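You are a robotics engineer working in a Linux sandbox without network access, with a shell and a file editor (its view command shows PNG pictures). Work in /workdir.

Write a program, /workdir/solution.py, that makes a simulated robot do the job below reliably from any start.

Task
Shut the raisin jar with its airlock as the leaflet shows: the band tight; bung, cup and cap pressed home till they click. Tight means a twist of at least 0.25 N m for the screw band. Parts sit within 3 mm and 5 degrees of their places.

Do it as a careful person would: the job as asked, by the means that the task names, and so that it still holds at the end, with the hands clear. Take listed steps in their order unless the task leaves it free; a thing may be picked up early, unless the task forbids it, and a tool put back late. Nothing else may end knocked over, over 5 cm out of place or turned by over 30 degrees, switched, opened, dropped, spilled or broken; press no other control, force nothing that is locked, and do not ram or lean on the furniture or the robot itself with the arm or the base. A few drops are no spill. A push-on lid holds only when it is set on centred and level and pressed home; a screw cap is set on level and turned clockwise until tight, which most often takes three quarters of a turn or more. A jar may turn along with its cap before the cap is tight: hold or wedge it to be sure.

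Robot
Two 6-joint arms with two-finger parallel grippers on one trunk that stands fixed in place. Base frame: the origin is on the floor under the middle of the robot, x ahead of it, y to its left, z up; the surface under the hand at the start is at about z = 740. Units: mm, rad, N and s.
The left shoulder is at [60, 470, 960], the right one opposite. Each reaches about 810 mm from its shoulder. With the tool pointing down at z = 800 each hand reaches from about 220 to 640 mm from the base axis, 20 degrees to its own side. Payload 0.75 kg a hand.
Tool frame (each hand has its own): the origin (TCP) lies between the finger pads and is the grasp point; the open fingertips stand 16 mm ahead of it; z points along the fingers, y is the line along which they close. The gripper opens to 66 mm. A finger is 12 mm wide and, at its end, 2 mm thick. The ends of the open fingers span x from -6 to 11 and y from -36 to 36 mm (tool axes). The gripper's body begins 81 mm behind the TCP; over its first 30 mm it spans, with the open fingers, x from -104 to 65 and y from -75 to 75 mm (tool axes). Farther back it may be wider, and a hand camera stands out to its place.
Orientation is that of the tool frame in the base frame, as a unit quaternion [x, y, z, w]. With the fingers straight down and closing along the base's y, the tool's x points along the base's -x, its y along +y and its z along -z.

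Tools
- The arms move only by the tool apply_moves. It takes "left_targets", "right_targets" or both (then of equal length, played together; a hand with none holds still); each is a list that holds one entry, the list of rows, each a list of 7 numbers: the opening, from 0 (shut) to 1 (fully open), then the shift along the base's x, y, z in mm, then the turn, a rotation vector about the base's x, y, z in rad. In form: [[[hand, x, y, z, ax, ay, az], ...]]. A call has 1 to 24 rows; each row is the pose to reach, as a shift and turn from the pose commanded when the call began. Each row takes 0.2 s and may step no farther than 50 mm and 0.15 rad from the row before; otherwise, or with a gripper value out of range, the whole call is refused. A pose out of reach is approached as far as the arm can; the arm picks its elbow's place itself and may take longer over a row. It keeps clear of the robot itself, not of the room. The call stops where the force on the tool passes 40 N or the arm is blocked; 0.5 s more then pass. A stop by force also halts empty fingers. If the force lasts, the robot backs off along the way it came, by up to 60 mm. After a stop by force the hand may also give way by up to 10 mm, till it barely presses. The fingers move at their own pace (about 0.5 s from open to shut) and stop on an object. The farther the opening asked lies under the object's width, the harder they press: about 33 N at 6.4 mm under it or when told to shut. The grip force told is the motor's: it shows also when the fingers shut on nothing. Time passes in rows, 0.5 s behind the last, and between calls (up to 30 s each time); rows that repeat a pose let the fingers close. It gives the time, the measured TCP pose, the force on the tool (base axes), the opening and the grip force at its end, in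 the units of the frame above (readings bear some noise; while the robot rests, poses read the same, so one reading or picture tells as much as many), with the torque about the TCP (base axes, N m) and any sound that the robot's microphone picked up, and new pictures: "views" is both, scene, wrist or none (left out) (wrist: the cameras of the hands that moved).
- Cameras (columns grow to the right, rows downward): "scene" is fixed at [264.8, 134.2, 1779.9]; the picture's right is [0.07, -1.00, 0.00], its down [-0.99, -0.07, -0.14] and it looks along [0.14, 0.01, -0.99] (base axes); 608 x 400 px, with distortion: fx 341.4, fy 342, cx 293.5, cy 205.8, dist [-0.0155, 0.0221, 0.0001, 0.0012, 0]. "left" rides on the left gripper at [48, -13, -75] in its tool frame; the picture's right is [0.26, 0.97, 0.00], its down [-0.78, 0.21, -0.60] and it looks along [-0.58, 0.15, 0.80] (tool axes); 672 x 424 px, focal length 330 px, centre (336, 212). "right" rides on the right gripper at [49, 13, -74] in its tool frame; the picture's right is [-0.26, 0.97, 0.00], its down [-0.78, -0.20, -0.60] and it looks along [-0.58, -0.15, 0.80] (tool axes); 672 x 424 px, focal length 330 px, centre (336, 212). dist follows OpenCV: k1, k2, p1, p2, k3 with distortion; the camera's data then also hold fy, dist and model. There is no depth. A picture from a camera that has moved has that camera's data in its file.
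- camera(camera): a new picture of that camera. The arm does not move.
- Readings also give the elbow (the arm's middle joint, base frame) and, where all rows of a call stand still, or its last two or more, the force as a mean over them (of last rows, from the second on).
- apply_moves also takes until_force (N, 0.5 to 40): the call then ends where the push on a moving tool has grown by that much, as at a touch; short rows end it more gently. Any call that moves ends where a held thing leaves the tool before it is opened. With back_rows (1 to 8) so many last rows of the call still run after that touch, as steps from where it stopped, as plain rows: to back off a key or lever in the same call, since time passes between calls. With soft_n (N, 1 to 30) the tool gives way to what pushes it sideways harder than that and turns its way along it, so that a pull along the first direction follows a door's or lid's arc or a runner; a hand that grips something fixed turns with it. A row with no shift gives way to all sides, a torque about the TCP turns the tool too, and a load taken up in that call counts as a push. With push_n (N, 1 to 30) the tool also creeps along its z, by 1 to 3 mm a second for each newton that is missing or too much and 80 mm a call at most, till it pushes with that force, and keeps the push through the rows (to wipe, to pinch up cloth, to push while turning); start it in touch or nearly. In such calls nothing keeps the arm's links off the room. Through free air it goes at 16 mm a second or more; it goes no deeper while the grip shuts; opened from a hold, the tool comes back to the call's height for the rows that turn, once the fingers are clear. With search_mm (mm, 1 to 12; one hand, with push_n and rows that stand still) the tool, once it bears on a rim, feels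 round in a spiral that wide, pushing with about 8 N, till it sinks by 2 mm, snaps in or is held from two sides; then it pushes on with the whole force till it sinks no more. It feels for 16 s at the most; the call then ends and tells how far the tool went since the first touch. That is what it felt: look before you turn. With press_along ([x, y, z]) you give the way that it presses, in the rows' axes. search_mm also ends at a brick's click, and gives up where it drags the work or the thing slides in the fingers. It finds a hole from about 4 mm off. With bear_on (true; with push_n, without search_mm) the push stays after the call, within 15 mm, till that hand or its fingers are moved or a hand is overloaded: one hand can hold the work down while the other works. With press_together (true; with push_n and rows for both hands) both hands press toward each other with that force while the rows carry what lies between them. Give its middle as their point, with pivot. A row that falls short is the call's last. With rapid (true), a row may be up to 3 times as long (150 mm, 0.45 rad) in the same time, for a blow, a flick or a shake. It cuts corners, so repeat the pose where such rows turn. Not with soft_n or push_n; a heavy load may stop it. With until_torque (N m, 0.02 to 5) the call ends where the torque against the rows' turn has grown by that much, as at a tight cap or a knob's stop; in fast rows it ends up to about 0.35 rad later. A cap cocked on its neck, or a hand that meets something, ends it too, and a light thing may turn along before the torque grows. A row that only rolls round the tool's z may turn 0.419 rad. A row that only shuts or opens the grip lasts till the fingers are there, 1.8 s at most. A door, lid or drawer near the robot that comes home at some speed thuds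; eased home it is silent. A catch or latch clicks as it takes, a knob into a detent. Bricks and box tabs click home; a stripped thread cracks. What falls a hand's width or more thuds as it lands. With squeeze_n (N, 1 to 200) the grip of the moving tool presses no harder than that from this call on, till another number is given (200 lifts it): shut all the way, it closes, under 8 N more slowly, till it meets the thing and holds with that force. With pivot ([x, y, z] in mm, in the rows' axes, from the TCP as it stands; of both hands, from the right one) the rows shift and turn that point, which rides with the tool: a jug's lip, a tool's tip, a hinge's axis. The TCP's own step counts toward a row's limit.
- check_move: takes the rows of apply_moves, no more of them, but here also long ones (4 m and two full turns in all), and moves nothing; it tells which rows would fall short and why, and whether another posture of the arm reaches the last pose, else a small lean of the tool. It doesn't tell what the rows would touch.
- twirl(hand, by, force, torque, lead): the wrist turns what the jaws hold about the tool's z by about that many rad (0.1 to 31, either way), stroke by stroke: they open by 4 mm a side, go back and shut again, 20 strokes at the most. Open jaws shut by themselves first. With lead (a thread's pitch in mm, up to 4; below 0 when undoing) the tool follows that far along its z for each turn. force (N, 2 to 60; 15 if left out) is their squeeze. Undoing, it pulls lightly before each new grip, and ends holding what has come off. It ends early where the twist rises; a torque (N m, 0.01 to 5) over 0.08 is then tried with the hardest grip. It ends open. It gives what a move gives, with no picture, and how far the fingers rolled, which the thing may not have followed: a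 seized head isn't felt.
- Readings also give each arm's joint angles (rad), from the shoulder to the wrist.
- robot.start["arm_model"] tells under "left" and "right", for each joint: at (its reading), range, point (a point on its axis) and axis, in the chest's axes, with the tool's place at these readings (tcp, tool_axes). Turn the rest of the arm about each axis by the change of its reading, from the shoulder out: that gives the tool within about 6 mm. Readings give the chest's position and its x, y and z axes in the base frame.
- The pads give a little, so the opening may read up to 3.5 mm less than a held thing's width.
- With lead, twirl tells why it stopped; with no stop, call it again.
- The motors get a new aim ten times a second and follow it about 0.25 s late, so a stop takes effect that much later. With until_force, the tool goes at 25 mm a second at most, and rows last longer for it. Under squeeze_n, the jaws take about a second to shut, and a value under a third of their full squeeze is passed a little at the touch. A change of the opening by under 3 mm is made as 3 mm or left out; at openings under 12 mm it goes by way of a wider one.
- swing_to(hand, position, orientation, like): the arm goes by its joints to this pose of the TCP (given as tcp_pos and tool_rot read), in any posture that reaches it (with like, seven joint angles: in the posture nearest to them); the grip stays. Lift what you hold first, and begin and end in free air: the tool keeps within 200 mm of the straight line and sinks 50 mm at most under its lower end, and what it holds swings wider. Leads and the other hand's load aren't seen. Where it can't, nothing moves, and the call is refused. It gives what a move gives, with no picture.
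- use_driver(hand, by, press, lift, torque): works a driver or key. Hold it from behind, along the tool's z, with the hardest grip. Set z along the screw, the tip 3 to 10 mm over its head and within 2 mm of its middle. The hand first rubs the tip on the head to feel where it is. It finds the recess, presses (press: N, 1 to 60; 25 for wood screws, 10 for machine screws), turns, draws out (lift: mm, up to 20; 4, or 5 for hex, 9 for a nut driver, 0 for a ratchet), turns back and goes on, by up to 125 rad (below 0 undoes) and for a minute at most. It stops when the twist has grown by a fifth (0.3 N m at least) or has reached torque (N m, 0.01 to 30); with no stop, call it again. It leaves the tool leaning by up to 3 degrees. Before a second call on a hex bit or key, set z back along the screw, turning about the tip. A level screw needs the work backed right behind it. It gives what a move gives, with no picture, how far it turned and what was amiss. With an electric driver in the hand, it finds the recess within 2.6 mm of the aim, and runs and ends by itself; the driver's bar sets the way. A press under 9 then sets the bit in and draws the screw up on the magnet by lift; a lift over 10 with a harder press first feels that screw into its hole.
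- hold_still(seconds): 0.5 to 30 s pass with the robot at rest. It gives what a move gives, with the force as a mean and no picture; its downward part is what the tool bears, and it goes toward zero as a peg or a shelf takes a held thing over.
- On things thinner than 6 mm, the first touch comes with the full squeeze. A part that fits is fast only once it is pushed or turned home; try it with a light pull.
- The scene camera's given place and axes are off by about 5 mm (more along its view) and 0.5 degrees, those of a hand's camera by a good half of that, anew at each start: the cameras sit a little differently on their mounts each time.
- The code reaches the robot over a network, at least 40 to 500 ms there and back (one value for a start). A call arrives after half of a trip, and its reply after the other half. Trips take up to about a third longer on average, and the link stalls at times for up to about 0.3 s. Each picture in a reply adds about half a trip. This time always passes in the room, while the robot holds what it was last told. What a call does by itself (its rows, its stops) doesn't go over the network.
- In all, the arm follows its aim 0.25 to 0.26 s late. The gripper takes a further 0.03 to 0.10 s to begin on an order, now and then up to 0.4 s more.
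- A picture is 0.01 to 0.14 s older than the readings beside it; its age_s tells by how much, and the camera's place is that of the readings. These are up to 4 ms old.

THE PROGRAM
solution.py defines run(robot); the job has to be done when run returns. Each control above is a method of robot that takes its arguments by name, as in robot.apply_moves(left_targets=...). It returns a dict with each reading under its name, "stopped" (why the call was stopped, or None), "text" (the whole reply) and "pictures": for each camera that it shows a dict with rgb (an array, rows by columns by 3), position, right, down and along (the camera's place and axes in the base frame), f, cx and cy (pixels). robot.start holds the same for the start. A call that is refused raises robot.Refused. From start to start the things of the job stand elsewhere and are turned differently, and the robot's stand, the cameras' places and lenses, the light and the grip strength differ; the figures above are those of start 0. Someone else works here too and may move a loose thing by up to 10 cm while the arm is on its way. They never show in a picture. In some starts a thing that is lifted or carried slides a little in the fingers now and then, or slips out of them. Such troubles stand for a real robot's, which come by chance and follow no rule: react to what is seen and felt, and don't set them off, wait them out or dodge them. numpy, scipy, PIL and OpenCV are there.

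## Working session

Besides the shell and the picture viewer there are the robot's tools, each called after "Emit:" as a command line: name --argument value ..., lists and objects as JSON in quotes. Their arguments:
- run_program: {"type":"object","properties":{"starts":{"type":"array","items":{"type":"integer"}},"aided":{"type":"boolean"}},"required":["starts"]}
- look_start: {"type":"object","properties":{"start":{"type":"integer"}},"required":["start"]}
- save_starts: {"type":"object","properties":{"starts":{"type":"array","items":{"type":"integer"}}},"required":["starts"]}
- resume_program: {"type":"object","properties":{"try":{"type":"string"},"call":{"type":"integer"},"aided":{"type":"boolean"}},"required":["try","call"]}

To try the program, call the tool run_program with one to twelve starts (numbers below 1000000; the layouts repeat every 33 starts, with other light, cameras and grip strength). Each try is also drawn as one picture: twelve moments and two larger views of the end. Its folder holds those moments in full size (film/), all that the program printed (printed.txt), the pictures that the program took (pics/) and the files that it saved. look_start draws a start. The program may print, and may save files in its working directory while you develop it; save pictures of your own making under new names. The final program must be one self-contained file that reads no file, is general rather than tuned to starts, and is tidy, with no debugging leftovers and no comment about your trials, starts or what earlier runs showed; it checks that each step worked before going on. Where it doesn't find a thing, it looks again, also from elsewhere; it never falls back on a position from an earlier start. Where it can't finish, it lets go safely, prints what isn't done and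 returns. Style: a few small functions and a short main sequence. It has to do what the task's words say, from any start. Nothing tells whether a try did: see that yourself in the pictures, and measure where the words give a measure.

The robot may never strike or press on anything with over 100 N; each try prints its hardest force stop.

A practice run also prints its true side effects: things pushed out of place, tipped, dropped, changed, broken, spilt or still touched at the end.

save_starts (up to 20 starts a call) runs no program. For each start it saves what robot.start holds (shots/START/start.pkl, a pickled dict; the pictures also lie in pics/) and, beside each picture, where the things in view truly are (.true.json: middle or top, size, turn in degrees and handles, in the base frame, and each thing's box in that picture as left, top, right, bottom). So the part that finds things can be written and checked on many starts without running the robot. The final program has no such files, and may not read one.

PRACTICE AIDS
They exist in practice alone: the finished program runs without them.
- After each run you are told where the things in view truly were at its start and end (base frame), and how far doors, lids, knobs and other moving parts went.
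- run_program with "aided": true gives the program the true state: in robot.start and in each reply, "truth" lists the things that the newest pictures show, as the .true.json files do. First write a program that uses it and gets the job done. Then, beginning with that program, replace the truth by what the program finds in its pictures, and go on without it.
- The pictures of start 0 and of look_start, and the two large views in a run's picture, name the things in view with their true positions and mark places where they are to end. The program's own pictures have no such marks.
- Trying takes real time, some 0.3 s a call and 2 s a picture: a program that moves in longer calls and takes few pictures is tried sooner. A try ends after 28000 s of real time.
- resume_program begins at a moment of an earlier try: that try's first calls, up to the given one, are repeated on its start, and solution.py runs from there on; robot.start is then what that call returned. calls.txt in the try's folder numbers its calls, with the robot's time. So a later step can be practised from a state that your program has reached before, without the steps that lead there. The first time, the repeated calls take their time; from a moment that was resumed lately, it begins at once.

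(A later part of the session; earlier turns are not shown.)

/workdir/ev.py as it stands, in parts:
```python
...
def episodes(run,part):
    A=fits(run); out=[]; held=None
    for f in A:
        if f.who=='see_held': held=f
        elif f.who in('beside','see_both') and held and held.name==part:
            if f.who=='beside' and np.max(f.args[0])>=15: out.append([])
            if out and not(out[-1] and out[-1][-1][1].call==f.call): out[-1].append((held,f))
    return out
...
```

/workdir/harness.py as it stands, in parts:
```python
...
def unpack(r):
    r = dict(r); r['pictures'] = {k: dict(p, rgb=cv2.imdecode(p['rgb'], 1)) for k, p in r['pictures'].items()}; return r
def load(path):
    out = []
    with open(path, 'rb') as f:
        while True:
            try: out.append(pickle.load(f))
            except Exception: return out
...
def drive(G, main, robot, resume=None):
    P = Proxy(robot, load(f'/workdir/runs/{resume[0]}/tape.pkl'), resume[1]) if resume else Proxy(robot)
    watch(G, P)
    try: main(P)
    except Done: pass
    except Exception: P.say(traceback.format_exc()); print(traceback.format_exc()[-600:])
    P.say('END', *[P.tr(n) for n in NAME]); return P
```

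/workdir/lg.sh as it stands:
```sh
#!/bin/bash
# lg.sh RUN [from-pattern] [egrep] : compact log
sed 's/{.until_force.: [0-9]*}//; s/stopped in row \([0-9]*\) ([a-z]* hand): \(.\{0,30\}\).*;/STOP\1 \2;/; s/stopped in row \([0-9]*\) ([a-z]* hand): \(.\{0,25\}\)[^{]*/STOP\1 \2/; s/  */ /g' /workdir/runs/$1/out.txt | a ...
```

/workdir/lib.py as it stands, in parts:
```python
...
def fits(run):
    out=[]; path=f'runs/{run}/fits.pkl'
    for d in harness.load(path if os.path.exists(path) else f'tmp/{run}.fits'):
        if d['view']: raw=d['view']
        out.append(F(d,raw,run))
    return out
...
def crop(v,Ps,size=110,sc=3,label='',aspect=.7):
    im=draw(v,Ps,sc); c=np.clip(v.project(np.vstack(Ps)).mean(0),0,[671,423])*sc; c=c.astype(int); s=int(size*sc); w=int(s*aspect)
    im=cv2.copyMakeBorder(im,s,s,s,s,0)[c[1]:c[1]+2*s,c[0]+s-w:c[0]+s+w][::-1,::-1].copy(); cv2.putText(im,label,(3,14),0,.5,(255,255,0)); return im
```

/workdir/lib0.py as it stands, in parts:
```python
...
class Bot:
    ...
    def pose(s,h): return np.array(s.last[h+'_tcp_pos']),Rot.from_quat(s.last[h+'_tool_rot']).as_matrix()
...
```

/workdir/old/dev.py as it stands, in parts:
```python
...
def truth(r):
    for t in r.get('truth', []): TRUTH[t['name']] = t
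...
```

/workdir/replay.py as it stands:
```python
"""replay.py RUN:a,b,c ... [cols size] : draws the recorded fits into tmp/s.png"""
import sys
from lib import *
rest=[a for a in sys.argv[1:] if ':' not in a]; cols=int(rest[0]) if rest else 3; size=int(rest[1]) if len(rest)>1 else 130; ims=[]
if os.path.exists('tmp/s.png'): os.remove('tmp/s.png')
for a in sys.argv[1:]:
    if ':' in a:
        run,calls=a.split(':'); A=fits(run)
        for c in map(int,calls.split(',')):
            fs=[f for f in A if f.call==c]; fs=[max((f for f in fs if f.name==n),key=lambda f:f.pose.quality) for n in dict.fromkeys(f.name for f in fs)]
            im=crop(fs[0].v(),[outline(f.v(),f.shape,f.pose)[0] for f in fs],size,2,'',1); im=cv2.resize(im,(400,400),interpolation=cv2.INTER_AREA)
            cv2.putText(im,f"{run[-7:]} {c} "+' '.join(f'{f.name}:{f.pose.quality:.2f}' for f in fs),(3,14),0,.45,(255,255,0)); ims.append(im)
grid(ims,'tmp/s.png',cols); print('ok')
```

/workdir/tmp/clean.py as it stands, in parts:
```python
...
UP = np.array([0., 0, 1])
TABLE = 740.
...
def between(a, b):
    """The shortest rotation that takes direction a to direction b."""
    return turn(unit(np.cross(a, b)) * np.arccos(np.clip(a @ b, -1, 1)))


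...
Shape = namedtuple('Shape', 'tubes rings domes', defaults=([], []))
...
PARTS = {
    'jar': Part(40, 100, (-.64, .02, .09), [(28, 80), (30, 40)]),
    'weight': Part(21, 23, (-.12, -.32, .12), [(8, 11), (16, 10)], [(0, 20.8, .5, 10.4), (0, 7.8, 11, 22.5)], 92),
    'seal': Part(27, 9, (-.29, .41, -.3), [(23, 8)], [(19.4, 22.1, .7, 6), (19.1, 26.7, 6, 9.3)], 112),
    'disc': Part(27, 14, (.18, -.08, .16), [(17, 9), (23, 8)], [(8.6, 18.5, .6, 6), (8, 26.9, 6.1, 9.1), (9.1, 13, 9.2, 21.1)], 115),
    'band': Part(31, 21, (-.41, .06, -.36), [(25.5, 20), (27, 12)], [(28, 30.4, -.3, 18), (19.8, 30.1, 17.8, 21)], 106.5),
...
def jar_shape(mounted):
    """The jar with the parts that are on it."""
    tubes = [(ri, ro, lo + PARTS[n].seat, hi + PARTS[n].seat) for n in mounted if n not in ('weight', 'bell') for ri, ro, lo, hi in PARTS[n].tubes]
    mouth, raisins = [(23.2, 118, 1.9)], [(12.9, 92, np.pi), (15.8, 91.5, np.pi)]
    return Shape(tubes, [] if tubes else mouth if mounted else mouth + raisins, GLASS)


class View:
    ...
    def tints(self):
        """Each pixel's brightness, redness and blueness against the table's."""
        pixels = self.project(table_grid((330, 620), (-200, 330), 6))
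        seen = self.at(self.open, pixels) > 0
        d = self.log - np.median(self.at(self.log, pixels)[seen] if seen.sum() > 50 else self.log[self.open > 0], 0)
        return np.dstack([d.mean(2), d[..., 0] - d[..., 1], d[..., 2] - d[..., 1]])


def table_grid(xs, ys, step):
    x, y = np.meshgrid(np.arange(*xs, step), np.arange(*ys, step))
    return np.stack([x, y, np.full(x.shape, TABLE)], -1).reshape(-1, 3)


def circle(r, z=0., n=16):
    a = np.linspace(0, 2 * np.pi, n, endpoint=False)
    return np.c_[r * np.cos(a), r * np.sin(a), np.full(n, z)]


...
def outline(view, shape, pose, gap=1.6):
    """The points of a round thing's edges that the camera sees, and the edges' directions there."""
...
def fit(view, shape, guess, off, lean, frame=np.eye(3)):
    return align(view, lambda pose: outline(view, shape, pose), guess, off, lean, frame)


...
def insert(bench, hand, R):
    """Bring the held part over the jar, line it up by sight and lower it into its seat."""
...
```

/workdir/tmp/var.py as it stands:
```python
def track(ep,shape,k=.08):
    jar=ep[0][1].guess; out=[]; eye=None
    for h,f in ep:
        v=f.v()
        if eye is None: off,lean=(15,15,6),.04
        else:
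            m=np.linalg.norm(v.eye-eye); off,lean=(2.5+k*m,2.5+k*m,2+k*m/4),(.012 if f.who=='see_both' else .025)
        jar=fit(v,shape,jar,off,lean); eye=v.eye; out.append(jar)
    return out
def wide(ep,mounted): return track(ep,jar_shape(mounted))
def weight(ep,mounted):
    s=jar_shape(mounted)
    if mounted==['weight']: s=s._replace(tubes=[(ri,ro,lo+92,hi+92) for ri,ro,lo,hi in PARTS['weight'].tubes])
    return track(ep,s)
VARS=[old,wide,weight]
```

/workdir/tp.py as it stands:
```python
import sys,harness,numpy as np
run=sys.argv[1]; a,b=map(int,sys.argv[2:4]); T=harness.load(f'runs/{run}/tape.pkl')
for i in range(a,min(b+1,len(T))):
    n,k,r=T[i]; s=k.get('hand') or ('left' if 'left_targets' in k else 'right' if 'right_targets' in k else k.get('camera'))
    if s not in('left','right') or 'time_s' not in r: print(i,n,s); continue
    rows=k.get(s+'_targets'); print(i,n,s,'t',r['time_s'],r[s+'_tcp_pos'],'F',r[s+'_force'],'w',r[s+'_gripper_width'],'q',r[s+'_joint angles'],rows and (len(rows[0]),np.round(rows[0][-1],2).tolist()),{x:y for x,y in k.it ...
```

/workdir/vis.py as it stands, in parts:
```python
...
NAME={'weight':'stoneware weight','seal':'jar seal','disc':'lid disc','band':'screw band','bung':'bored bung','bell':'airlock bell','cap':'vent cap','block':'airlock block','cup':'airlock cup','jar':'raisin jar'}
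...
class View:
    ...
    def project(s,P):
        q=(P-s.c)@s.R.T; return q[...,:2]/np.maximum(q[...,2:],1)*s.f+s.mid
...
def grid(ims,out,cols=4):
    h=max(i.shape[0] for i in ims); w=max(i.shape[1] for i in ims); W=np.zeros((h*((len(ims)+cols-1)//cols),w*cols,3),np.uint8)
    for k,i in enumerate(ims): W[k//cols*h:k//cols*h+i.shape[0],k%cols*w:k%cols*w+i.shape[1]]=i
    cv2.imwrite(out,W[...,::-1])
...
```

View /workdir/tmp/s.png

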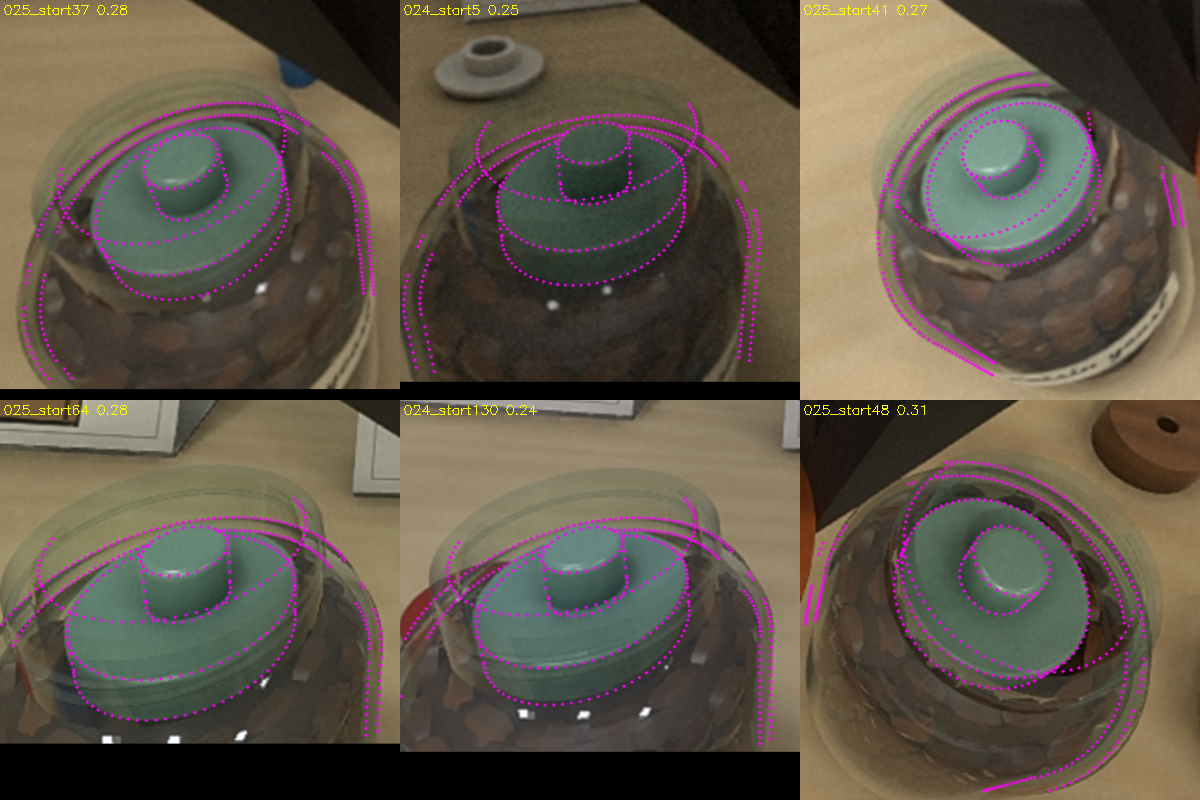

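```bash
cd /workdir && cat > tmp/v3.py <<'E'
import sys; sys.path.insert(0,'/workdir')
from ev import *
for run in [f[5:-9] for a in ('024','025') for f in sorted(glob.glob(f'runs/{a}*/fits.pkl'))]:
    A=fits(run); T=harness.load(f'runs/{run}/tape.pkl'); out={'left':[],'right':[]}
    for h,f in zip(A,A[1:]):
        if h.who=='see_held' and f.who=='beside' and np.max(f.args[0])>=15 and h.truth and f.truth and h.name!='cup':
            d=between(f.pose.axis,UP)@(h.pose.pos+PARTS[h.name].tubes[-1][3]/2*h.pose.axis-f.pose.pos); t=np.array(h.truth['centre'])-f.truth['centre']
            a=np.degrees(np.arctan2(t[0]*d[1]-t[1]*d[0],t[:2]@d[:2])); s=T[f.call][1]['camera']; q=[r for n,k,r in T[:f.call] if s+'_joint angles' in r][-1][s+'_joint angles']
            out[s].append(f"{h.name[:2]}{a:+.1f}({q[-1]:.1f})")
    print(run[-7:],'L',*out['left'],'R',*out['right'])
E
python tmp/v3.py
```

```text
_start0 L we-3.5(0.2) se-3.9(0.2) di-3.8(0.3) ba-3.7(0.3) bu-4.5(0.2) R
tart101 L we+2.9(-0.0) R
tart130 L we+2.4(0.2) se+4.0(0.4) di+4.2(0.2) ba+2.2(0.2) bu+6.3(0.2) R
_start3 L we+0.3(0.0) se+2.5(0.3) ca+2.7(0.0) R di-0.3(0.2) ba+0.1(0.2) bu-1.8(0.2) be+0.8(0.3)
_start5 L we-6.8(0.4) se-3.7(0.5) di-2.7(0.3) ba-3.4(0.5) bu-4.8(0.3) R se-5.2(0.6)
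_start6 L we-4.8(0.1) se-3.9(0.1) di-3.7(0.1) ba-6.6(0.3) bu-6.6(0.3) be-1.3(0.1) ca-2.6(0.1) R
start34 L we+1.1(0.1) se+1.9(0.1) di+2.9(0.1) ba+2.4(0.1) bu+3.1(0.1) R
start35 L we+2.3(-0.0) se+2.9(0.0) di+2.7(-0.0) bu+2.7(0.0) R ba+3.5(0.2) be+2.1(0.2) ca+3.6(0.2)
start37 L we-5.1(0.0) se-4.3(0.4) di-4.9(0.1) ba-2.8(0.3) bu-4.1(0.2) R
start40 L we-0.7(-0.0) se+0.7(0.5) di+0.6(-0.0) ba-0.0(-0.0) R
start41 L we-1.9(-0.0) se-1.4(0.3) se+0.0(0.3) di+0.3(-0.0) bu-0.2(-0.0) R ba+0.7(0.2)
start42 L R we-4.8(-0.0) se-5.6(0.3) di-5.5(0.0) ba-4.2(-0.0) bu-6.4(0.0)
start44 L we-0.9(-0.0) se-2.4(0.2) di-0.8(-0.0) R ba+0.9(0.1)
start45 L R we+0.8(0.1) se-0.7(0.2) di-1.6(0.2) ba-3.1(0.2) bu-1.9(0.2)
start46 L we+0.3(-0.0) se+0.5(0.3) di+0.6(0.0) bu+1.3(0.0) be+1.9(0.0) ca+1.3(0.0) R ba+3.5(0.1)
start47 L R
start48 L R we-3.3(0.2) se-3.4(0.2) se-3.7(0.2) di-4.1(0.2) ba-6.6(0.2) bu-4.2(0.2) be-2.7(0.2) ca-2.9(0.2)
start64 L we+2.2(0.2) se+3.3(0.2) di+3.7(0.1) ba+3.1(0.2) bu+4.7(0.2) R
```

```bash
cd /workdir && cat > tmp/var.py <<'E'
SK={'024_start0':-3.9,'024_start130':3.8,'024_start3':1.8,'024_start5':-4.2,'024_start6':-4.3,'025_start34':2.3,'025_start35':2.6,'025_start37':-4.2,'025_start40':0.1,'025_start41':-.6,'025_start42':-5.3,'025_start44':-1.4,'025_start45':-1.3,'025_start46':1,'025_start48':-3.8,'025_start64':3.4}
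def track(ep,shape,tight,first=None):
    jar=ep[0][1].guess; out=[]; at=None; sk=np.radians(SK[ep[0][1].run])
    for h,f in ep:
        v=f.v()
        if at is None: off,lean=(15,15,6),.04
        else:
            jar=jar._replace(pos=jar.pos-sk*np.cross(UP,h.pose.pos-at))
            off,lean=(tight,.005) if f.who=='see_both' else (4,.025)
        if off: jar=fit(v,shape if f.who=='see_both' or first is None else first,jar,off,lean)
        at=h.pose.pos; out.append(jar)
    return out
W=[(ri,ro,lo+92,hi+92) for ri,ro,lo,hi in PARTS['weight'].tubes]
def g0(ep,m): return track(ep,jar_shape(m),0)
def g1(ep,m): return track(ep,jar_shape(m),1)
def wg0(ep,m): return track(ep,jar_shape(m)._replace(tubes=W),0)
def w0(ep,m): return track(ep,Shape(W),0)
def w1(ep,m): return track(ep,Shape(W),1)
def w2(ep,m): return track(ep,Shape(W),2)
VARS=[old,g0,g1,wg0,w0,w1,w2]
E
time python ev.py seal 024 025
```

```text
seal 18 old lat [2.3 4.2 6. ] z [-8.1 -2.1  1.   6.   7.7] q [0.21, 0.34] q0 [0.29, 0.38] ['025_start37', '024_start130']
seal 18 g0 lat [2.  3.3 5. ] z [-8.2 -3.   0.9  5.8  7.5] q [0.28, 0.39] q0 [0.29, 0.38] ['025_start40', '024_start5']
seal 18 g1 lat [1.6 3.8 5. ] z [-8.1 -3.3  1.   5.4  7.6] q [0.15, 0.24] q0 [0.29, 0.38] ['025_start40', '024_start5']
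seal 18 wg0 lat [3.1 4.2 7. ] z [-7.5 -5.3 -0.1  5.1  7.6] q [0.24, 0.31] q0 [0.24, 0.31] ['025_start40', '025_start37']
seal 18 w0 lat [2.3 3.5 6.2] z [-11.7  -5.5  -1.9   2.9   5.3] q [0.3, 0.44] q0 [0.31, 0.45] ['025_start40', '025_start48']
seal 18 w1 lat [2.3 3.1 5.6] z [-11.5  -5.4  -1.9   2.9   5.8] q [0.15, 0.18] q0 [0.31, 0.45] ['025_start40', '025_start48']
seal 18 w2 lat [2.2 3.  3.6] z [-10.6  -5.7  -2.    2.7   6.3] q [0.19, 0.33] q0 [0.31, 0.45] ['025_start40', '025_start44']
real	0m45.307s
user	1m23.975s
sys	0m3.414s
```

```bash
cd /workdir && cat > tmp/v2.py <<'E'
import sys; sys.path.insert(0,'/workdir')
from ev import *
ims=[]
for run in ['025_start37','024_start5','025_start40','025_start64','024_start130','025_start48']:
    ep=max(episodes(run,'seal'),key=len)[:4]; J=w2(ep,['weight']); h,f=ep[-1]; v=f.v()
    tr=lambda f:np.array(f.truth['centre'])
    print(run,'seal-truth',[(h.pose.pos+4.6*h.pose.axis-tr(h)) for h,f in ep],'\n    jar-truth',[f.pose.pos+118*f.pose.axis-tr(f)-[0,0,59] for h,f in ep],'\n    w-truth',[j.pos+118*j.axis-tr(f)-[0,0,59] for j,(h,f) in zip(J,ep)])
    im=crop(v,[outline(h.v(),h.shape,h.pose)[0],outline(v,Shape(W),J[-1])[0]],130,2,'',1); im=cv2.resize(im,(400,400),interpolation=cv2.INTER_AREA); cv2.putText(im,f'{run} {h.pose.quality:.2f} {J[-1].quality:.2f}',(3,14),0,.45,(255,255,0)); ims.append(im)
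grid(ims,'tmp/s.png',3)
E
python tmp/v2.py | sed 's/array//g; s/  */ /g; s/[(),]//g'
```

```text
025_start37 seal-truth [[ 1.8 -5.5 -6.3] [ 1.5 -5.4 -6.7] [ 2.2 -4.7 -6.9] [ 1.6 -4.9 -6.5]] 
 jar-truth [[ 9.2 -6.2 1.7] [ 7.4 -7.  1.5] [ 7.3 -6.9 1.3] [ 7.9 -6.9 1.5]] 
 w-truth [[ 8.7 -6.3 5.1] [ 3.1 -3.  4.5] [ 1.8 -2.4 3.8] [ 1.4 -2.4 3.9]]
024_start5 seal-truth [[ 2.4 -1.1 -3. ] [ 0.3 -2.  -4.6] [-0.3 -1.8 -4.3] [ 0.5 -2.5 -3.7]] 
 jar-truth [[ 6.6 -3.2 1.5] [ 4.4 -0.9 0.7] [-0.1 -0.8 -1.1] [-0.8 1.4 -2.9]] 
 w-truth [[ 6.  -5.6 2.8] [ 2.1 -0.6 2.7] [ 2.6 -0.5 3. ] [ 2.4 -0.4 2.9]]
025_start40 seal-truth [[ 6.4 10.1 -8.9] [ 4.7 9.  -9. ] [ 2.9 7.3 -8. ] [ 3.4 7.  -8.7]] 
 jar-truth [[ 5.6 14.2 -6.9] [ 5.2 12.1 -7. ] [ 3.4 7.7 -6.4] [ 3.3 7.9 -6.2]] 
 w-truth [[ 3.1 15.7 -4.1] [ 2.5 13.6 -3.9] [ 1.5 10.7 -3.3] [ 1.4 10.5 -3.1]]
025_start64 seal-truth [[3.6 4.2 1.5] [3.8 3.2 2.1] [4.6 3.8 2.3] [4.3 3.5 1.6]] 
 jar-truth [[-2.1 4.7 -5.8] [ 1.2 5.4 -5.6] [ 0.3 3.5 -4.9] [ 0.6 3.5 -5.3]] 
 w-truth [[-1.5 4.  -3.3] [-0.2 4.9 -2.4] [ 4.  4.6 -2.8] [ 3.8 4.9 -3.1]]
024_start130 seal-truth [[4.2 4.1 2.2] [4.3 3.4 2.1] [4.9 4.2 1.9] [4.4 5.  2.3]] 
 jar-truth [[-4.1 3.7 -5.8] [-1.2 5.1 -4.9] [ 0.  6.9 -4.7] [ 0.3 6.7 -4.5]] 
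 w-truth [[-5.  4.9 -3.2] [-1.9 6.7 -3.1] [ 2.6 6.6 -3.9] [ 3.2 6.6 -4.1]]
025_start48 seal-truth [[-1.2 4.9 1.5] [0.1 4.4 1.6] [-0.5 4.3 1.1] [-0.3 4.8 1.2]] 
 jar-truth [[-5.6 3.6 -2.6] [-2.4 6.2 -2.4] [ 0.7 7.3 -2.8] [ 0.9 8.  -3.1]] 
 w-truth [[-6.3 6.  0.3] [0.5 7.1 0.5] [0.5 7.1 0.6] [0.4 7.4 0.8]]
```

View /workdir/tmp/s.png

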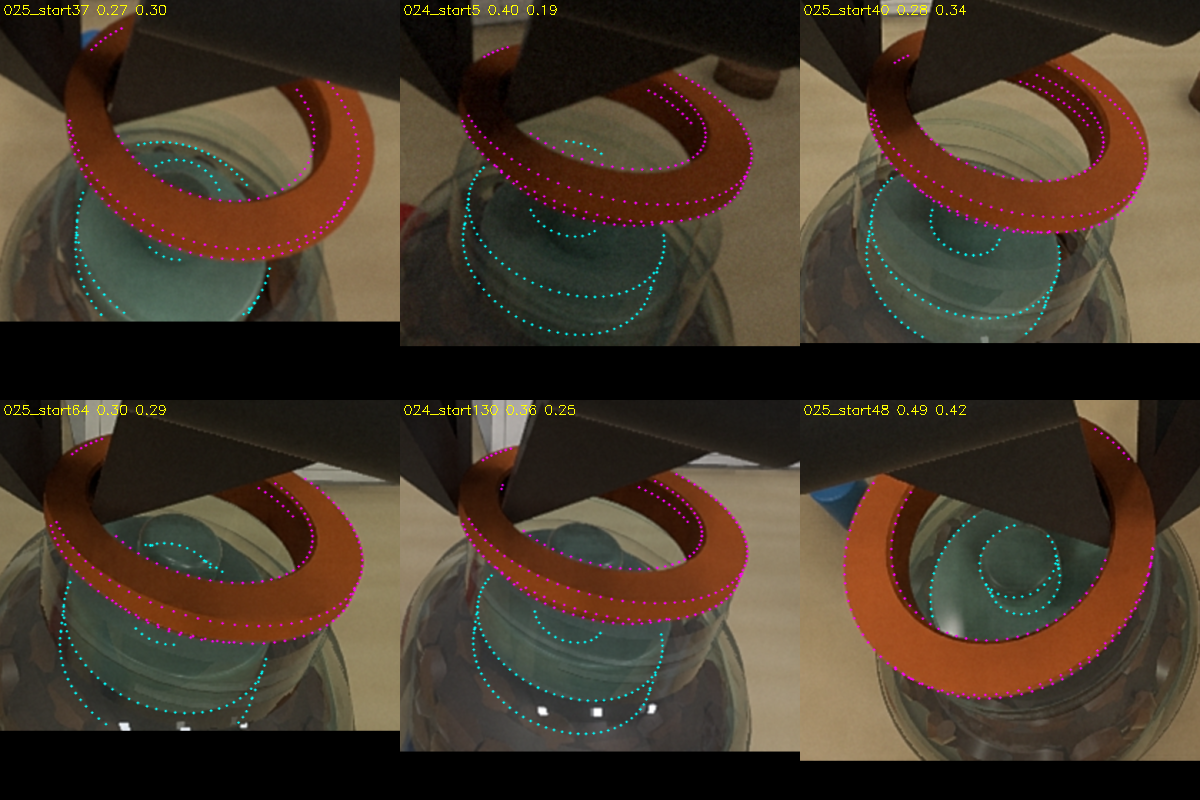

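```bash
cd /workdir && cat > tmp/v4.py <<'E'
import sys; sys.path.insert(0,'/workdir')
from ev import *
part=sys.argv[1]
for run in [f[5:-9] for a in ('024','025') for f in sorted(glob.glob(f'runs/{a}*/fits.pkl'))]:
    T=harness.load(f'runs/{run}/tape.pkl')
    for ep in episodes(run,part)[:1]:
        h,f=ep[0]; v=h.v(); s=T[f.call][1]['camera']; r=[r for n,k,r in T[:f.call] if s+'_tool_rot' in r][-1]; R=Rot.from_quat(r[s+'_tool_rot']).as_matrix(); out=[]
        for p in (h.pose,fit(v,h.shape,h.guess,(4,2,4),(.05,.06,.025),R)):
            out+=[f'| q{p.quality:.2f}',R.T@(p.pos-h.guess.pos),np.degrees(R.T@np.cross(h.guess.axis,p.axis))[:2],f'z{p.pos[2]+PARTS[part].tubes[-1][3]/2-h.truth["centre"][2]-(f.pose.pos[2]+59-f.truth["centre"][2]):+.1f}']
        print(run[-7:],s[0],h.truth['tilt'],*out)
E
python tmp/v4.py seal | sed 's/  */ /g'
```

```text
_start0 l 0 | q0.45 [ 1.7 0.5 -2.9] [-0. -0.5] z-0.8 | q0.44 [ 1.7 0.6 -2.9] [ 0.4 -1. ] z-0.8
tart130 l 2 | q0.24 [ 0.8 0.2 -0.3] [ 0.7 -1.3] z+7.6 | q0.44 [ 1.6 0.7 -1.5] [ 1.1 -0.4] z+8.3
_start3 l 3 | q0.28 [ 0.2 -0. -0.8] [ 0.3 -0.8] z+2.3 | q0.49 [ 0.9 0.3 -1.5] [1.6 0.7] z+2.9
_start5 r 11 | q0.47 [ 0.7 -0.3 -0.8] [-0. -1.] z+5.0 | q0.48 [ 0.7 -0.4 -0.9] [-0.1 -0.9] z+5.0
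_start6 l 1 | q0.47 [ 2.4 0.3 -0.3] [ 0.1 -0.7] z-2.4 | q0.56 [ 2.6 0.8 -1.3] [-0.9 -0.5] z-1.4
start34 l 1 | q0.44 [-0.9 0.3 -2.5] [ 0.3 -0.4] z+0.1 | q0.54 [-0.7 0.4 -2.7] [0.9 0.3] z+0.3
start35 l 1 | q0.40 [ 1. 0.4 -2.7] [-0. -0.6] z+3.1 | q0.42 [ 1. 0.5 -2.7] [ 0. -0.5] z+3.1
start37 l 3 | q0.17 [-2.3 0.3 1. ] [0.1 0.1] z-8.2 | q0.30 [-1.8 0.9 0.3] [0.2 1. ] z-7.7
start40 l 9 | q0.25 [3.6 0. 4.4] [-0.1 -2.1] z-2.2 | q0.27 [3.6 0.3 3.8] [-0.5 -2.6] z-1.7
start41 l 1 | q0.37 [3.7 0.2 0.9] [ 0.1 -0.4] z+4.1 | q0.43 [ 4.1 0.6 -0.2] [-0.8 0.1] z+5.3
start42 r 0 | q0.28 [ 1.1 -0.2 -0.1] [-0.1 -1.3] z+0.3 | q0.42 [ 1.5 -0.6 -1.4] [-1.1 -0.9] z+1.6
start44 l 0 | q0.47 [ 1.1 0.5 -1.6] [-0.1 0.3] z+5.2 | q0.50 [ 1.3 0.6 -1.8] [-0. 0.6] z+5.3
start45 r 1 | q0.30 [ 0.9 -0.3 0.1] [-0.2 -1.7] z+5.7 | q0.58 [ 1.9 -0.9 -1.2] [-1.5 0.1] z+6.6
start46 l 1 | q0.53 [ 0.8 0.6 -0.8] [ 0. -0.4] z+0.3 | q0.56 [ 0.8 0.6 -0.9] [ 0. -0.3] z+0.3
start48 r 1 | q0.38 [ 0.8 -0.4 -0.5] [-0.2 -0.4] z+4.0 | q0.48 [ 1. -0.6 -1.2] [-0. -0.1] z+4.6
start64 l 1 | q0.27 [2. 0.1 0.1] [ 0.5 -1.9] z+6.8 | q0.46 [ 2.7 0.8 -1.6] [ 0.5 -0.3] z+7.8
```

```bash
cd /workdir && cat > tmp/v5.py <<'E'
import sys; sys.path.insert(0,'/workdir')
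import harness, numpy as np
run=sys.argv[1]; G={}; exec(open('old/clean_025.py').read(),G)
L=open(f'runs/{run}/out.txt').read().splitlines(); n=int([l for l in L if 'PICK cup' in l][-1 if len(sys.argv)<3 else int(sys.argv[2])].split(']')[0][1:])
T=harness.load(f'runs/{run}/tape.pkl'); print(len(T),n)
tr=G['travel']
def travel(hand,p,R,posts):
    if hand.held and hand.held[0]=='cup':
        ik,cl=G['ik'],G['clearance']; print('from',hand.aim[0],ik(hand.side,*hand.aim).round(2).tolist(),'to',p,ik(hand.side,p,R).round(2).tolist())
        for z in range(810,1100,50):
            path=G['sweep'](hand.side,G['raised'](hand.side,*hand.aim,z),G['raised'](hand.side,p,R,z)); c=[cl(hand.side,*q,66,posts) for q in path]
            print(z,len(path),round(min(c)),np.argmin(c),round(c[0]),round(c[-1]),round(min(q[0][2] for q in path)),ik(hand.side,*path[-1]).round(2).tolist())
        raise harness.Done
    tr(hand,p,R,posts)
G['travel']=travel
harness.drive(G,G['run'],None,(run,10000))
E
cp tmp/clean.py old/clean_025.py; cp -r src old/src_025; (timeout 550 python tmp/v5.py 025_start42 > tmp/o42.txt 2>&1 &  timeout 550 python tmp/v5.py 025_start45 > tmp/o45.txt 2>&1; wait); cat tmp/o42.txt tmp/o45.txt
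```

```text
542 528
from [485.7  59.3 818. ] [-0.77, 1.23, 0.49, 0.01, 1.39, -0.38] to [ 406.7 -183.5  959.6] [-1.04, 1.11, 0.93, 0.35, -0.51, 2.83]
810 26 35 19 113 48 816 [-1.04, 1.11, 0.93, 0.35, -0.51, 2.83]
860 26 40 23 143 48 851 [-1.04, 1.11, 0.93, 0.35, -0.51, 2.83]
910 26 44 23 150 48 892 [-1.04, 1.11, 0.93, 0.35, -0.51, 2.83]
960 26 46 24 165 48 931 [-1.04, 1.11, 0.93, 0.35, -0.5, 2.83]
1010 26 58 25 179 58 989 [-1.04, 1.03, 0.91, 0.43, -0.41, 2.75]
1060 24 70 23 191 70 1047 [-1.04, 0.96, 0.86, 0.57, -0.31, 2.59]
501 487
from [ 269.9 -161.2  813.3] [0.97, 0.54, 1.8, -0.0, 0.8, 2.74] to [ 398.8 -109.5  961.5] [0.58, 0.55, 2.03, -0.71, -1.11, -2.82]
810 44 -31 27 33 50 811 [0.58, 0.55, 2.03, -0.71, -1.11, -2.82]
860 44 -24 24 45 50 850 [0.58, 0.55, 2.03, -0.71, -1.11, -2.82]
910 44 -17 24 65 50 888 [0.58, 0.55, 2.03, -0.71, -1.11, -2.82]
960 44 1 26 80 50 919 [0.58, 0.55, 2.03, -0.71, -1.11, -2.82]
1010 43 53 33 108 60 973 [0.58, 0.41, 2.02, -0.77, -0.99, -2.69]
1060 42 70 38 158 72 1029 [0.58, 0.29, 1.97, -0.87, -0.88, -2.54]
```

```bash
cd /workdir && cat > tmp/v1.py <<'E'
import sys,glob; sys.path.insert(0,'/workdir')
from lib import *
from vis import NAME
for f in sorted(glob.glob('runs/02[45]*/out.txt')):
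    run=f[5:-8]; L=[l for l in open(f).read().splitlines() if 'SCREW' in l]
    if not L: continue
    T=harness.load(f'runs/{run}/tape.pkl'); i=int(L[0].split(']')[0][1:])
    while T[i][1].get('camera')!='scene': i-=1
    r=harness.unpack(T[i][2]); v=View(r['pictures']['scene']); t={x['name']:x for x in r['truth']}; c=np.r_[t[NAME['jar']]['centre'][:2],TABLE]; tt=v.tints()
    best=min(((np.median(x[:,2]),np.median(x,0),x[:,0].std()) for d in table_grid((-16,17),(-16,17),2) for x in [v.at(tt,v.project(c+d*[1,1,0]+circle(25.5,133)))]),key=lambda a:a[0]+a[2]*.3)
    print(run,best[1].round(2).tolist(),round(float(best[2]),2))
E
python tmp/v1.py | sed 's/0000000[0-9]*//g; s/9999999[0-9]*//g'
```

```text
024_start0 [-0.3199999928474426, 0.05, -0.30000001192092896] 0.04
024_start130 [-0.28999999165534973, 0.05999999865889549, -0.3199999928474426] 0.04
024_start3 [-0.36000001430511475, 0.05999999865889549, -0.36000001430511475] 0.02
024_start5 [-0.05999999865889549, 0.05, -0.3400000035762787] 0.07
024_start6 [-0.4699999988079071, 0.07999999821186066, -0.3799999952316284] 0.02
025_start34 [-0.38999998569488525, 0.07, -0.38999998569488525] 0.03
025_start35 [-0.38999998569488525, 0.05999999865889549, -0.3799999952316284] 0.03
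025_start37 [-0.3499999940395355, 0.07, -0.3199999928474426] 0.04
025_start40 [0.12999999523162842, 0.05, -0.36000001430511475] 0.08
025_start41 [-0.1899999976158142, 0.03, -0.3100000023841858] 0.06
025_start42 [-0.5699999928474426, 0.07, -0.3700000047683716] 0.02
025_start44 [0.10, 0.03, -0.33000001311302185] 0.09
025_start45 [-0.5199999809265137, 0.07, -0.3700000047683716] 0.02
025_start46 [-0.4399999976158142, 0.05999999865889549, -0.36000001430511475] 0.02
025_start48 [-0.4300000071525574, 0.05999999865889549, -0.3199999928474426] 0.02
025_start64 [-0.44999998807907104, 0.05999999865889549, -0.36000001430511475] 0.02
```

```bash
cd /workdir && python tp.py 025_start47 36 42 | cut -c1-330; python tp.py 025_start64 15 19 | cut -c1-330; grep -n "left the tool" runs/02*/out.txt | cut -c1-60; W=250 bash lg.sh 025_start47 "." "PICK|held|SETBACK|survey" | head -12 | cut -c1-200;  W=250 bash lg.sh 024_start101 "." "PICK|held|SETBACK|BOTH" | head -8 | cut -c1-200
```

```text
36 camera right
37 apply_moves right t 65.3 [460.9, -74.3, 774.2] F [2.0, 1.0, 2.6] w 39.9 q [0.778, 0.972, 0.0, 0.96, 0.0, 1.204, -0.01] (4, [0.61, 0.02, -1.09, -13.77, 0.0, 0.0, 0.0]) {'until_force': 12}  
38 camera right
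39 apply_moves right t 67.3 [458.2, -75.5, 770.6] F [-1.6, -2.7, 2.5] w 14.8 q [0.78, 0.979, 0.0, 0.958, 0.003, 1.213, -0.009] (1, [0.0, 0.0, 0.0, 0.0, 0.0, 0.0, 0.0]) {'squeeze_n': 20}  
40 apply_moves right t 68.7 [453.6, -80.4, 796.1] F [0.7, 0.5, -4.0] w 14.4 q [0.778, 0.939, 0.0, 0.949, 0.005, 1.295, -0.009] (4, [0.0, -0.19, -0.32, 45.0, 0.0, 0.0, 0.0]) {}  
41 apply_moves right t 70.9 [398.7, -44.7, 916.1] F [-2.2, -2.0, -0.2] w 0.0 q [0.895, 0.763, 0.0, 0.874, 0.007, 1.534, 0.014] (10, [0.0, -182.28, 44.41, 107.97, -0.0, 0.0, 0.26]) {} stopped in row 6 (right hand): the held thing left the tool; the commanded pose is now the measured one thud
42 apply_moves right t 71.8 [398.7, -44.7, 916.1] F [-2.1, -2.8, -1.2] w 9.9 q [0.895, 0.763, 0.0, 0.874, 0.007, 1.536, 0.014] (1, [0.15, 0.0, 0.0, 0.0, 0.0, 0.0, 0.0]) {}  
15 camera left
16 apply_moves left t 25.9 [604.0, 271.1, 863.5] F [-13.6, 4.6, 0.9] w 53.1 q [0.349, 0.96, 0.0, 0.679, 0.003, 1.503, 0.086] (1, [0.0, 0.0, 0.0, 0.0, 0.0, 0.0, 0.0]) {'squeeze_n': 200}  
17 apply_moves left t 27.5 [601.6, 273.0, 884.1] F [-17.8, 5.3, -5.7] w 52.8 q [0.349, 0.97, 0.0, 0.59, -0.002, 1.606, 0.086] (5, [0.0, 0.27, 1.55, 29.96, 0.0, 0.0, 0.0]) {}  
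18 apply_moves left t 30.1 [545.3, 288.4, 882.6] F [-5.0, 2.3, -1.4] w 0.0 q [0.36, 0.665, 0.0, 1.164, -0.003, 1.332, 0.101] (11, [0.0, -99.0, 19.0, -0.11, 0.0, 0.0, 0.0]) {} stopped in row 7 (left hand): the held thing left the tool; the commanded pose is now the measured one 
19 apply_moves left t 31.2 [545.8, 287.9, 882.7] F [1.5, -0.6, 0.0] w 9.9 q [0.36, 0.665, 0.0, 1.164, -0.002, 1.328, 0.099] (1, [0.15, 0.0, 0.0, 0.0, 0.0, 0.0, 0.0]) {}  
runs/024_start101/out.txt:42:[45]   follow/settle t72.8 [352
runs/025_start47/out.txt:33:[41]   follow/travel t70.9 [398.
runs/025_start47/out.txt:34:[41] SETBACK stopped in row 6 (r
runs/025_start64/out.txt:14:[18]   follow/shift t30.1 [545.3
runs/025_start64/out.txt:15:[18] SETBACK stopped in row 7 (l
[5] survey jar:0.51(4) weight:0.89(6) seal:0.63(8) disc:0.78(4) band:0.86(5) bung:0.61(7) cup:0.51(13) bell:0.84(4) cap:0.78(7) block:0.75(6) <jar 402,22 z740-858 yaw103 tilt0>
[5] PICK jar 111 left q [-0.92, 0.95, 0.88, -0.02, 1.18, 0.14] tilt 8 yz 0 skew 0
[14] held [ 16.5 0. 124.1] [ -7.7 0. -56.8] 53.2
[24] survey jar:0.54(4) weight:0.87(6) seal:0.66(8) disc:0.73(4) band:0.84(5) bung:0.62(7) cup:0.50(17) bell:0.83(4) cap:0.76(7) block:0.74(8) <jar 326,-50 z740-858 yaw103 tilt0>
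[25] survey jar:0.58(5) weight:0.89(6) seal:0.64(8) disc:0.77(4) band:0.86(5) bung:0.59(7) cup:0.49(17) bell:0.85(4) cap:0.77(7) block:0.74(6) <jar 326,-50 z740-858 yaw103 tilt0>
[25] PICK weight 16 right q [0.77, 1.16, 0.8, 0.0, 1.19, -0.01] tilt 0 yz 0 skew 0
[39] held [ 1.5 0. 29.9] [ -0.2 -0. -57.3] 14.8
[41] follow/travel t70.9 [398.7 -44.7 916.1] aim [398.7 -44.7 916.1] F [-2.2 -2. -0.2] T [0.08, -0.03, 0.02] w0.0 q5 0.01 STOP6 the held thing left the tool; ; the commanded pose is now the measured o
[41] SETBACK STOP6 the held thing left the t
[45] survey jar:0.55(5) weight:0.61(5) seal:0.64(8) disc:0.74(4) band:0.85(5) bung:0.60(7) cup:0.49(17) bell:0.86(4) cap:0.75(7) block:0.72(6) <jar 326,-50 z740-858 yaw103 tilt0>
[45] PICK weight 16 right q [0.77, 1.31, 0.55, 0.41, 1.41, -1.94] tilt 24 yz 0 skew 0
[50] SETBACK the weight is not where it seemed to be
[5] PICK jar 111 left q [-0.81, 1.07, 0.65, 0.0, 1.28, -0.02] tilt 8 yz 0 skew 0
[14] held [ 16.6 0. 122.4] [ -8.5 0. -56.7] 53.3
[24] PICK weight 16 left q [-0.7, 0.78, 1.56, -0.0, 0.8, 0.09] tilt 0 yz 0 skew 0
[33] held [ 2.6 0. 31.8] [ 0.1 0. -57.3] 14.3
[41] BOTH weight rel [ -3.2 3.1 135.5] true [ -3. 3. 134.] err [-0.2 -0.1 1.5] tilt 0.4/1 q 0.55 0.39 z 898.7
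[43] BOTH weight rel [ 1.1 -0.6 137.1] true [ 1. -1. 136.] err [-0.2 0.3 1.1] tilt 0.6/0 q 0.46 0.38 z 900.0
[45] follow/settle t72.8 [352.1 49.3 899.6] aim [352.1 49.3 899.6] F [-0.6 -0.4 3.2] T [0.05, -0.03, 0.03] w0.0 q5 -0.09 STOP6 the held thing left the tool; ; the commanded pose is now the measured on
[45] SETBACK the left arm was stopped on its way
```

```bash
cd /workdir && W=150 bash lg.sh 025_start40 "PICK seal" "PICK|held|SETBACK|fit seal|jaws" | head -12; W=150 bash lg.sh 025_start46 "SCREW" "SCREW|SETBACK|fit band|jaws|stroke -|STOP" | grep -B7 -A1 "SETBACK the fingers missed"; for r in 34 48; do W=130 bash lg.sh 025_start$r "." "PICK|fit jar|SETBACK|survey" | grep -B3 -A3 "jar is not where"; done; W=150 bash lg.sh 025_start48 "." "PICK|fit cup|SETBACK" | grep -B7 "another way" | cut -c1-140 | head -9
```

```text
[68] PICK seal 4.5 left q [-0.62, 1.38, 0.45, 0.05, 0.9, -0.12] tilt 24 yz 0 skew 0
[73] fit seal r15 [611.3 73. 735.1] d [ 9.8 9.9 -1.2] ax [ 3. -0.8] q0.50 <seal 611,64 z740-749 yaw-64 tilt0>
[76] fit seal r4 [613.7 70.9 736.9] d [ 2.4 -2.1 1.8] ax [ 2.8 -0.7] q0.50 <seal 611,64 z740-749 yaw-64 tilt0>
[79] fit seal r4 [613.4 70.9 736.9] d [-0.2 -0. 0. ] ax [ 2.8 -0.7] q0.52 <seal 611,64 z740-749 yaw-64 tilt0>
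[82] fit seal r4 [613.4 71. 736.8] d [ 0. 0.1 -0.1] ax [ 2.7 -0.8] q0.53 <seal 611,64 z740-749 yaw-64 tilt0>
[84] fit seal r1.5 [613.6 71. 736.8] d [ 0.1 0. -0. ] ax [ 2.8 -0.7] q0.50 <seal 611,64 z740-749 yaw-64 tilt0>
[85] jaws/shut_on t134.1 [617.9 96.2 770.5] aim [632.9 103.4 741.1] F [ 3.4 -3. 0.9] T [0.04, 0.11, 0.07] w0.8 q5 0.07 {'squeeze_n': 15} 
[86] SETBACK the fingers missed the seal
[90] PICK seal 4.5 left q [-0.53, 1.39, 0.48, -0.37, 0.81, 0.71] tilt 32 yz 0 skew 0
[95] fit seal r15 [611.1 68.4 738.2] d [9.6 5.3 2.9] ax [2.6 0. ] q0.56 <seal 611,64 z740-749 yaw-64 tilt0>
[98] fit seal r4 [612.3 68. 738.8] d [ 1.2 -0.4 0.6] ax [ 2.5 -0.1] q0.48 <seal 611,64 z740-749 yaw-64 tilt0>
[101] fit seal r4 [612.3 68.4 738.9] d [0. 0.3 0.1] ax [ 2.5 -0.1] q0.47 <seal 611,64 z740-749 yaw-64 tilt0>
[305] stroke -> (np.float64(0.6), np.False_)
[306] jaws/screw t646.6 [346.6 93.7 855.2] aim [350.5 89.9 866.6] F [ 0.4 1.4 -0.3] T [0.08, 0.08, 0.03] w66.0 q5 2.00 
[310] fit band r15 [346.8 76.2 848.3] d [-8.8 12.9 2.6] ax [ 1.3 -2.5] q0.25 <band 340,86 z846-867 yaw-52 tilt0>
[310] fit band r12 [346.6 76.4 848.5] d [-8.9 13.1 2.8] ax [ 1.7 -3.3] q0.28 <band 340,86 z846-867 yaw-52 tilt0>
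[312] fit band r4 [345.9 77.5 842.4] d [-0.8 1. -6.1] ax [ 1.7 -3.4] q0.21 <band 340,86 z846-867 yaw-52 tilt0>
[314] fit band r1.5 [347.3 79.3 842.4] d [1.4 1.8 0. ] ax [ 1.8 -3.4] q0.17 <band 340,86 z846-867 yaw-52 tilt0>
[315] jaws/shut_on t667.6 [344.2 74.5 867.4] aim [349.3 76.7 872.6] F [-2.1 1.3 1.2] T [-0.05, 0.03, -0.02] w0.0 q5 2.50 {'squeeze_n': 200} 
[316] SETBACK the fingers missed the band
[320] SCREW band
[5] survey jar:0.48(2) weight:0.91(9) seal:0.97(8) disc:0.93(6) band:0.37(10) bung:0.66(7) cup:0.62(16) bell:0.88(9) cap:1.01(8) b
[5] PICK jar 111 left q [-0.53, 1.02, 0.77, 0.0, 1.08, -0.01] tilt 16 yz 0 skew 0
[9] fit jar r15 [583.2 180.4 858.9] d [-3.8 18.4 0.9] ax [-1.9 -0.2] q0.09 <jar 534,195 z740-858 yaw68 tilt0>
[9] SETBACK the jar is not where it seemed to be
[12] survey jar:0.55(2) weight:0.90(9) seal:0.96(8) disc:0.94(6) band:0.36(10) bung:0.66(7) cup:0.64(16) bell:0.89(9) cap:1.01(8) 
[13] survey jar:0.55(2) weight:0.90(9) seal:0.95(8) disc:0.94(6) band:0.36(10) bung:0.66(7) cup:0.64(16) bell:0.89(9) cap:1.02(8) 
[13] PICK weight 16 left q [-0.38, 0.81, 1.5, 0.0, 0.83, -0.12] tilt 0 yz 0 skew 0
[24] survey jar:0.59(11) weight:0.72(9) seal:0.58(10) disc:0.82(12) band:0.80(9) bung:0.93(10) cup:0.63(5) bell:0.63(10) cap:0.78(
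[24] PICK jar 111 right q [0.57, 1.16, 0.47, -0.0, 1.51, 0.05] tilt 0 yz 0 skew 0
[29] fit jar r15 [ 542.9 -177.6 857.8] d [ -2.1 -21.6 -0.2] ax [-0.1 0.1] q0.04 <jar 454,-189 z740-858 yaw126 tilt0>
[29] SETBACK the jar is not where it seemed to be
[33] survey jar:0.60(11) weight:0.73(9) seal:0.58(10) disc:0.83(12) band:0.80(9) bung:0.93(10) cup:0.64(5) bell:0.62(10) cap:0.75(
[33] PICK cup 66 right q [0.51, 1.38, 0.61, 0.69, 0.35, -1.41] tilt 51 yz -24 skew -15
[42] SETBACK the fingers met something by the cup
[97] PICK cup 66 right q [0.51, 1.38, 0.61, 0.69, 0.35, -1.41] tilt 51 yz -24 skew -15
[102] fit cup r15 [ 666.1 -130. 762.6] d [ 4.7 -17.4 6.6] ax [0.24, 0.97, 0.0] q0.25 <cup 674,-59 z740-772 yaw85 tilt90>
[102] fit cup r15 [ 674.9 -126.9 761.1] d [ 3.3 -12.2 5.1] ax [0.11, 0.99, 0.0] q0.19 <cup 674,-59 z740-772 yaw85 tilt90>
[102] fit cup r15 [ 688.3 -119.9 759.6] d [ 6.3 -5.1 3.6] ax [-0.1, 0.99, -0.0] q0.19 <cup 674,-59 z740-772 yaw85 tilt90>
[102] fit cup r15 [693.1 -31.3 760.9] d [ 0.5 -17.9 4.9] ax [-0.26, -0.97, 0.01] q0.25 <cup 674,-59 z740-772 yaw85 tilt90>
[102] fit cup r15 [687.1 -29. 761.6] d [ 4.6 -17.7 5.6] ax [-0.14, -0.99, -0.01] q0.25 <cup 674,-59 z740-772 yaw85 tilt90>
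[102] fit cup r15 [672. -29.3 761.6] d [ -0. -18.1 5.6] ax [0.08, -1.0, -0.01] q0.19 <cup 674,-59 z740-772 yaw85 tilt90>
[102] SETBACK the cup lies another way
--
```

```bash
cd /workdir && python replay.py 025_start46:310,312,314 025_start46:287,289 025_start37:177 3 150; python tp.py 025_start40 82 84 | cut -c1-250; W=150 bash lg.sh 025_start46 "SCREW" "fit band" | head -8
```

```text
82 camera left
83 apply_moves left t 132.4 [618.4, 95.9, 773.0] F [0.6, -1.8, 3.1] w 23.8 q [0.592, 1.227, 0.0, 0.499, -0.002, 1.04, 0.075] (7, [0.36, 4.27, -2.69, -23.16, 0.0, 0.0, 0.0]) {'until_force': 12}  
84 camera left
[221] fit band r15 [360. 81.2 851.7] d [ 4.5 17.5 5. ] ax [ 1.6 -2.2] q0.43 <band 360,72 z852-873 yaw-144 tilt0>
[224] fit band r4 [360.6 80. 851.7] d [ 0.6 -1.3 0. ] ax [ 1.5 -2. ] q0.41 <band 360,72 z852-873 yaw-144 tilt0>
[226] fit band r4 [360.7 79.8 851.8] d [ 0.1 -0.1 0.1] ax [ 1.4 -2. ] q0.38 <band 360,72 z852-873 yaw-144 tilt0>
[228] fit band r1.5 [361.3 79.2 851.9] d [ 0.6 -0.6 0.2] ax [ 1.5 -1.8] q0.36 <band 360,72 z852-873 yaw-144 tilt0>
[243] fit band r15 [354.6 86.1 850.5] d [-0.6 22.1 1.7] ax [ 1.2 -2.2] q0.43 <band 354,76 z851-872 yaw18 tilt0>
[245] fit band r4 [355.7 84.1 850.8] d [ 1.1 -2. 0.3] ax [ 1. -1.6] q0.33 <band 354,76 z851-872 yaw18 tilt0>
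[247] fit band r4 [355.5 84.8 850. ] d [-0.2 0.7 -0.8] ax [ 1.1 -1.7] q0.38 <band 354,76 z851-872 yaw18 tilt0>
[249] fit band r1.5 [356. 84.1 849.8] d [ 0.5 -0.7 -0.1] ax [ 1.1 -1.7] q0.33 <band 354,76 z851-872 yaw18 tilt0>Traceback (most recent call last):
  File "/workdir/replay.py", line 11, in <module>
    im=crop(fs[0].v(),[outline(f.v(),f.shape,f.pose)[0] for f in fs],size,2,'',1); im=cv2.resize(im,(400,400),interpolation=cv2.INTER_AREA)
            ~~^^^
IndexError: list index out of range
```

```bash
cd /workdir && python replay.py 025_start46:310,312,314,221,243 025_start37:177 3 170; W=150 bash lg.sh 025_start46 "SCREW" "fit band r15|fit band r12" | cut -c1-125
```

```text
ok
[221] fit band r15 [360. 81.2 851.7] d [ 4.5 17.5 5. ] ax [ 1.6 -2.2] q0.43 <band 360,72 z852-873 yaw-144 tilt0>
[243] fit band r15 [354.6 86.1 850.5] d [-0.6 22.1 1.7] ax [ 1.2 -2.2] q0.43 <band 354,76 z851-872 yaw18 tilt0>
[267] fit band r15 [353.1 88.3 847. ] d [-2.3 24.2 -1.3] ax [ 1.4 -2.3] q0.45 <band 352,78 z847-868 yaw68 tilt0>
[282] fit band r15 [350.3 87. 848.3] d [-5. 22.8 3. ] ax [ 0.6 -0.7] q0.43 <band 350,79 z847-868 yaw39 tilt0>
[296] fit band r15 [346.9 90. 848.2] d [-8.8 26.4 2.4] ax [ 0.8 -0.5] q0.40 <band 346,82 z846-867 yaw-24 tilt0>
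[310] fit band r15 [346.8 76.2 848.3] d [-8.8 12.9 2.6] ax [ 1.3 -2.5] q0.25 <band 340,86 z846-867 yaw-52 tilt0>
[310] fit band r12 [346.6 76.4 848.5] d [-8.9 13.1 2.8] ax [ 1.7 -3.3] q0.28 <band 340,86 z846-867 yaw-52 tilt0>
[326] fit band r15 [331.3 112.2 847.6] d [ 9.1 14.8 1.4] ax [ 0.3 -0.8] q0.43 <band 330,104 z846-867 yaw-82 tilt0>
[340] fit band r15 [327.7 115.8 847.5] d [ 5. 19.2 2.2] ax [ 0.8 -0.4] q0.43 <band 327,108 z846-867 yaw-103 tilt0>
```

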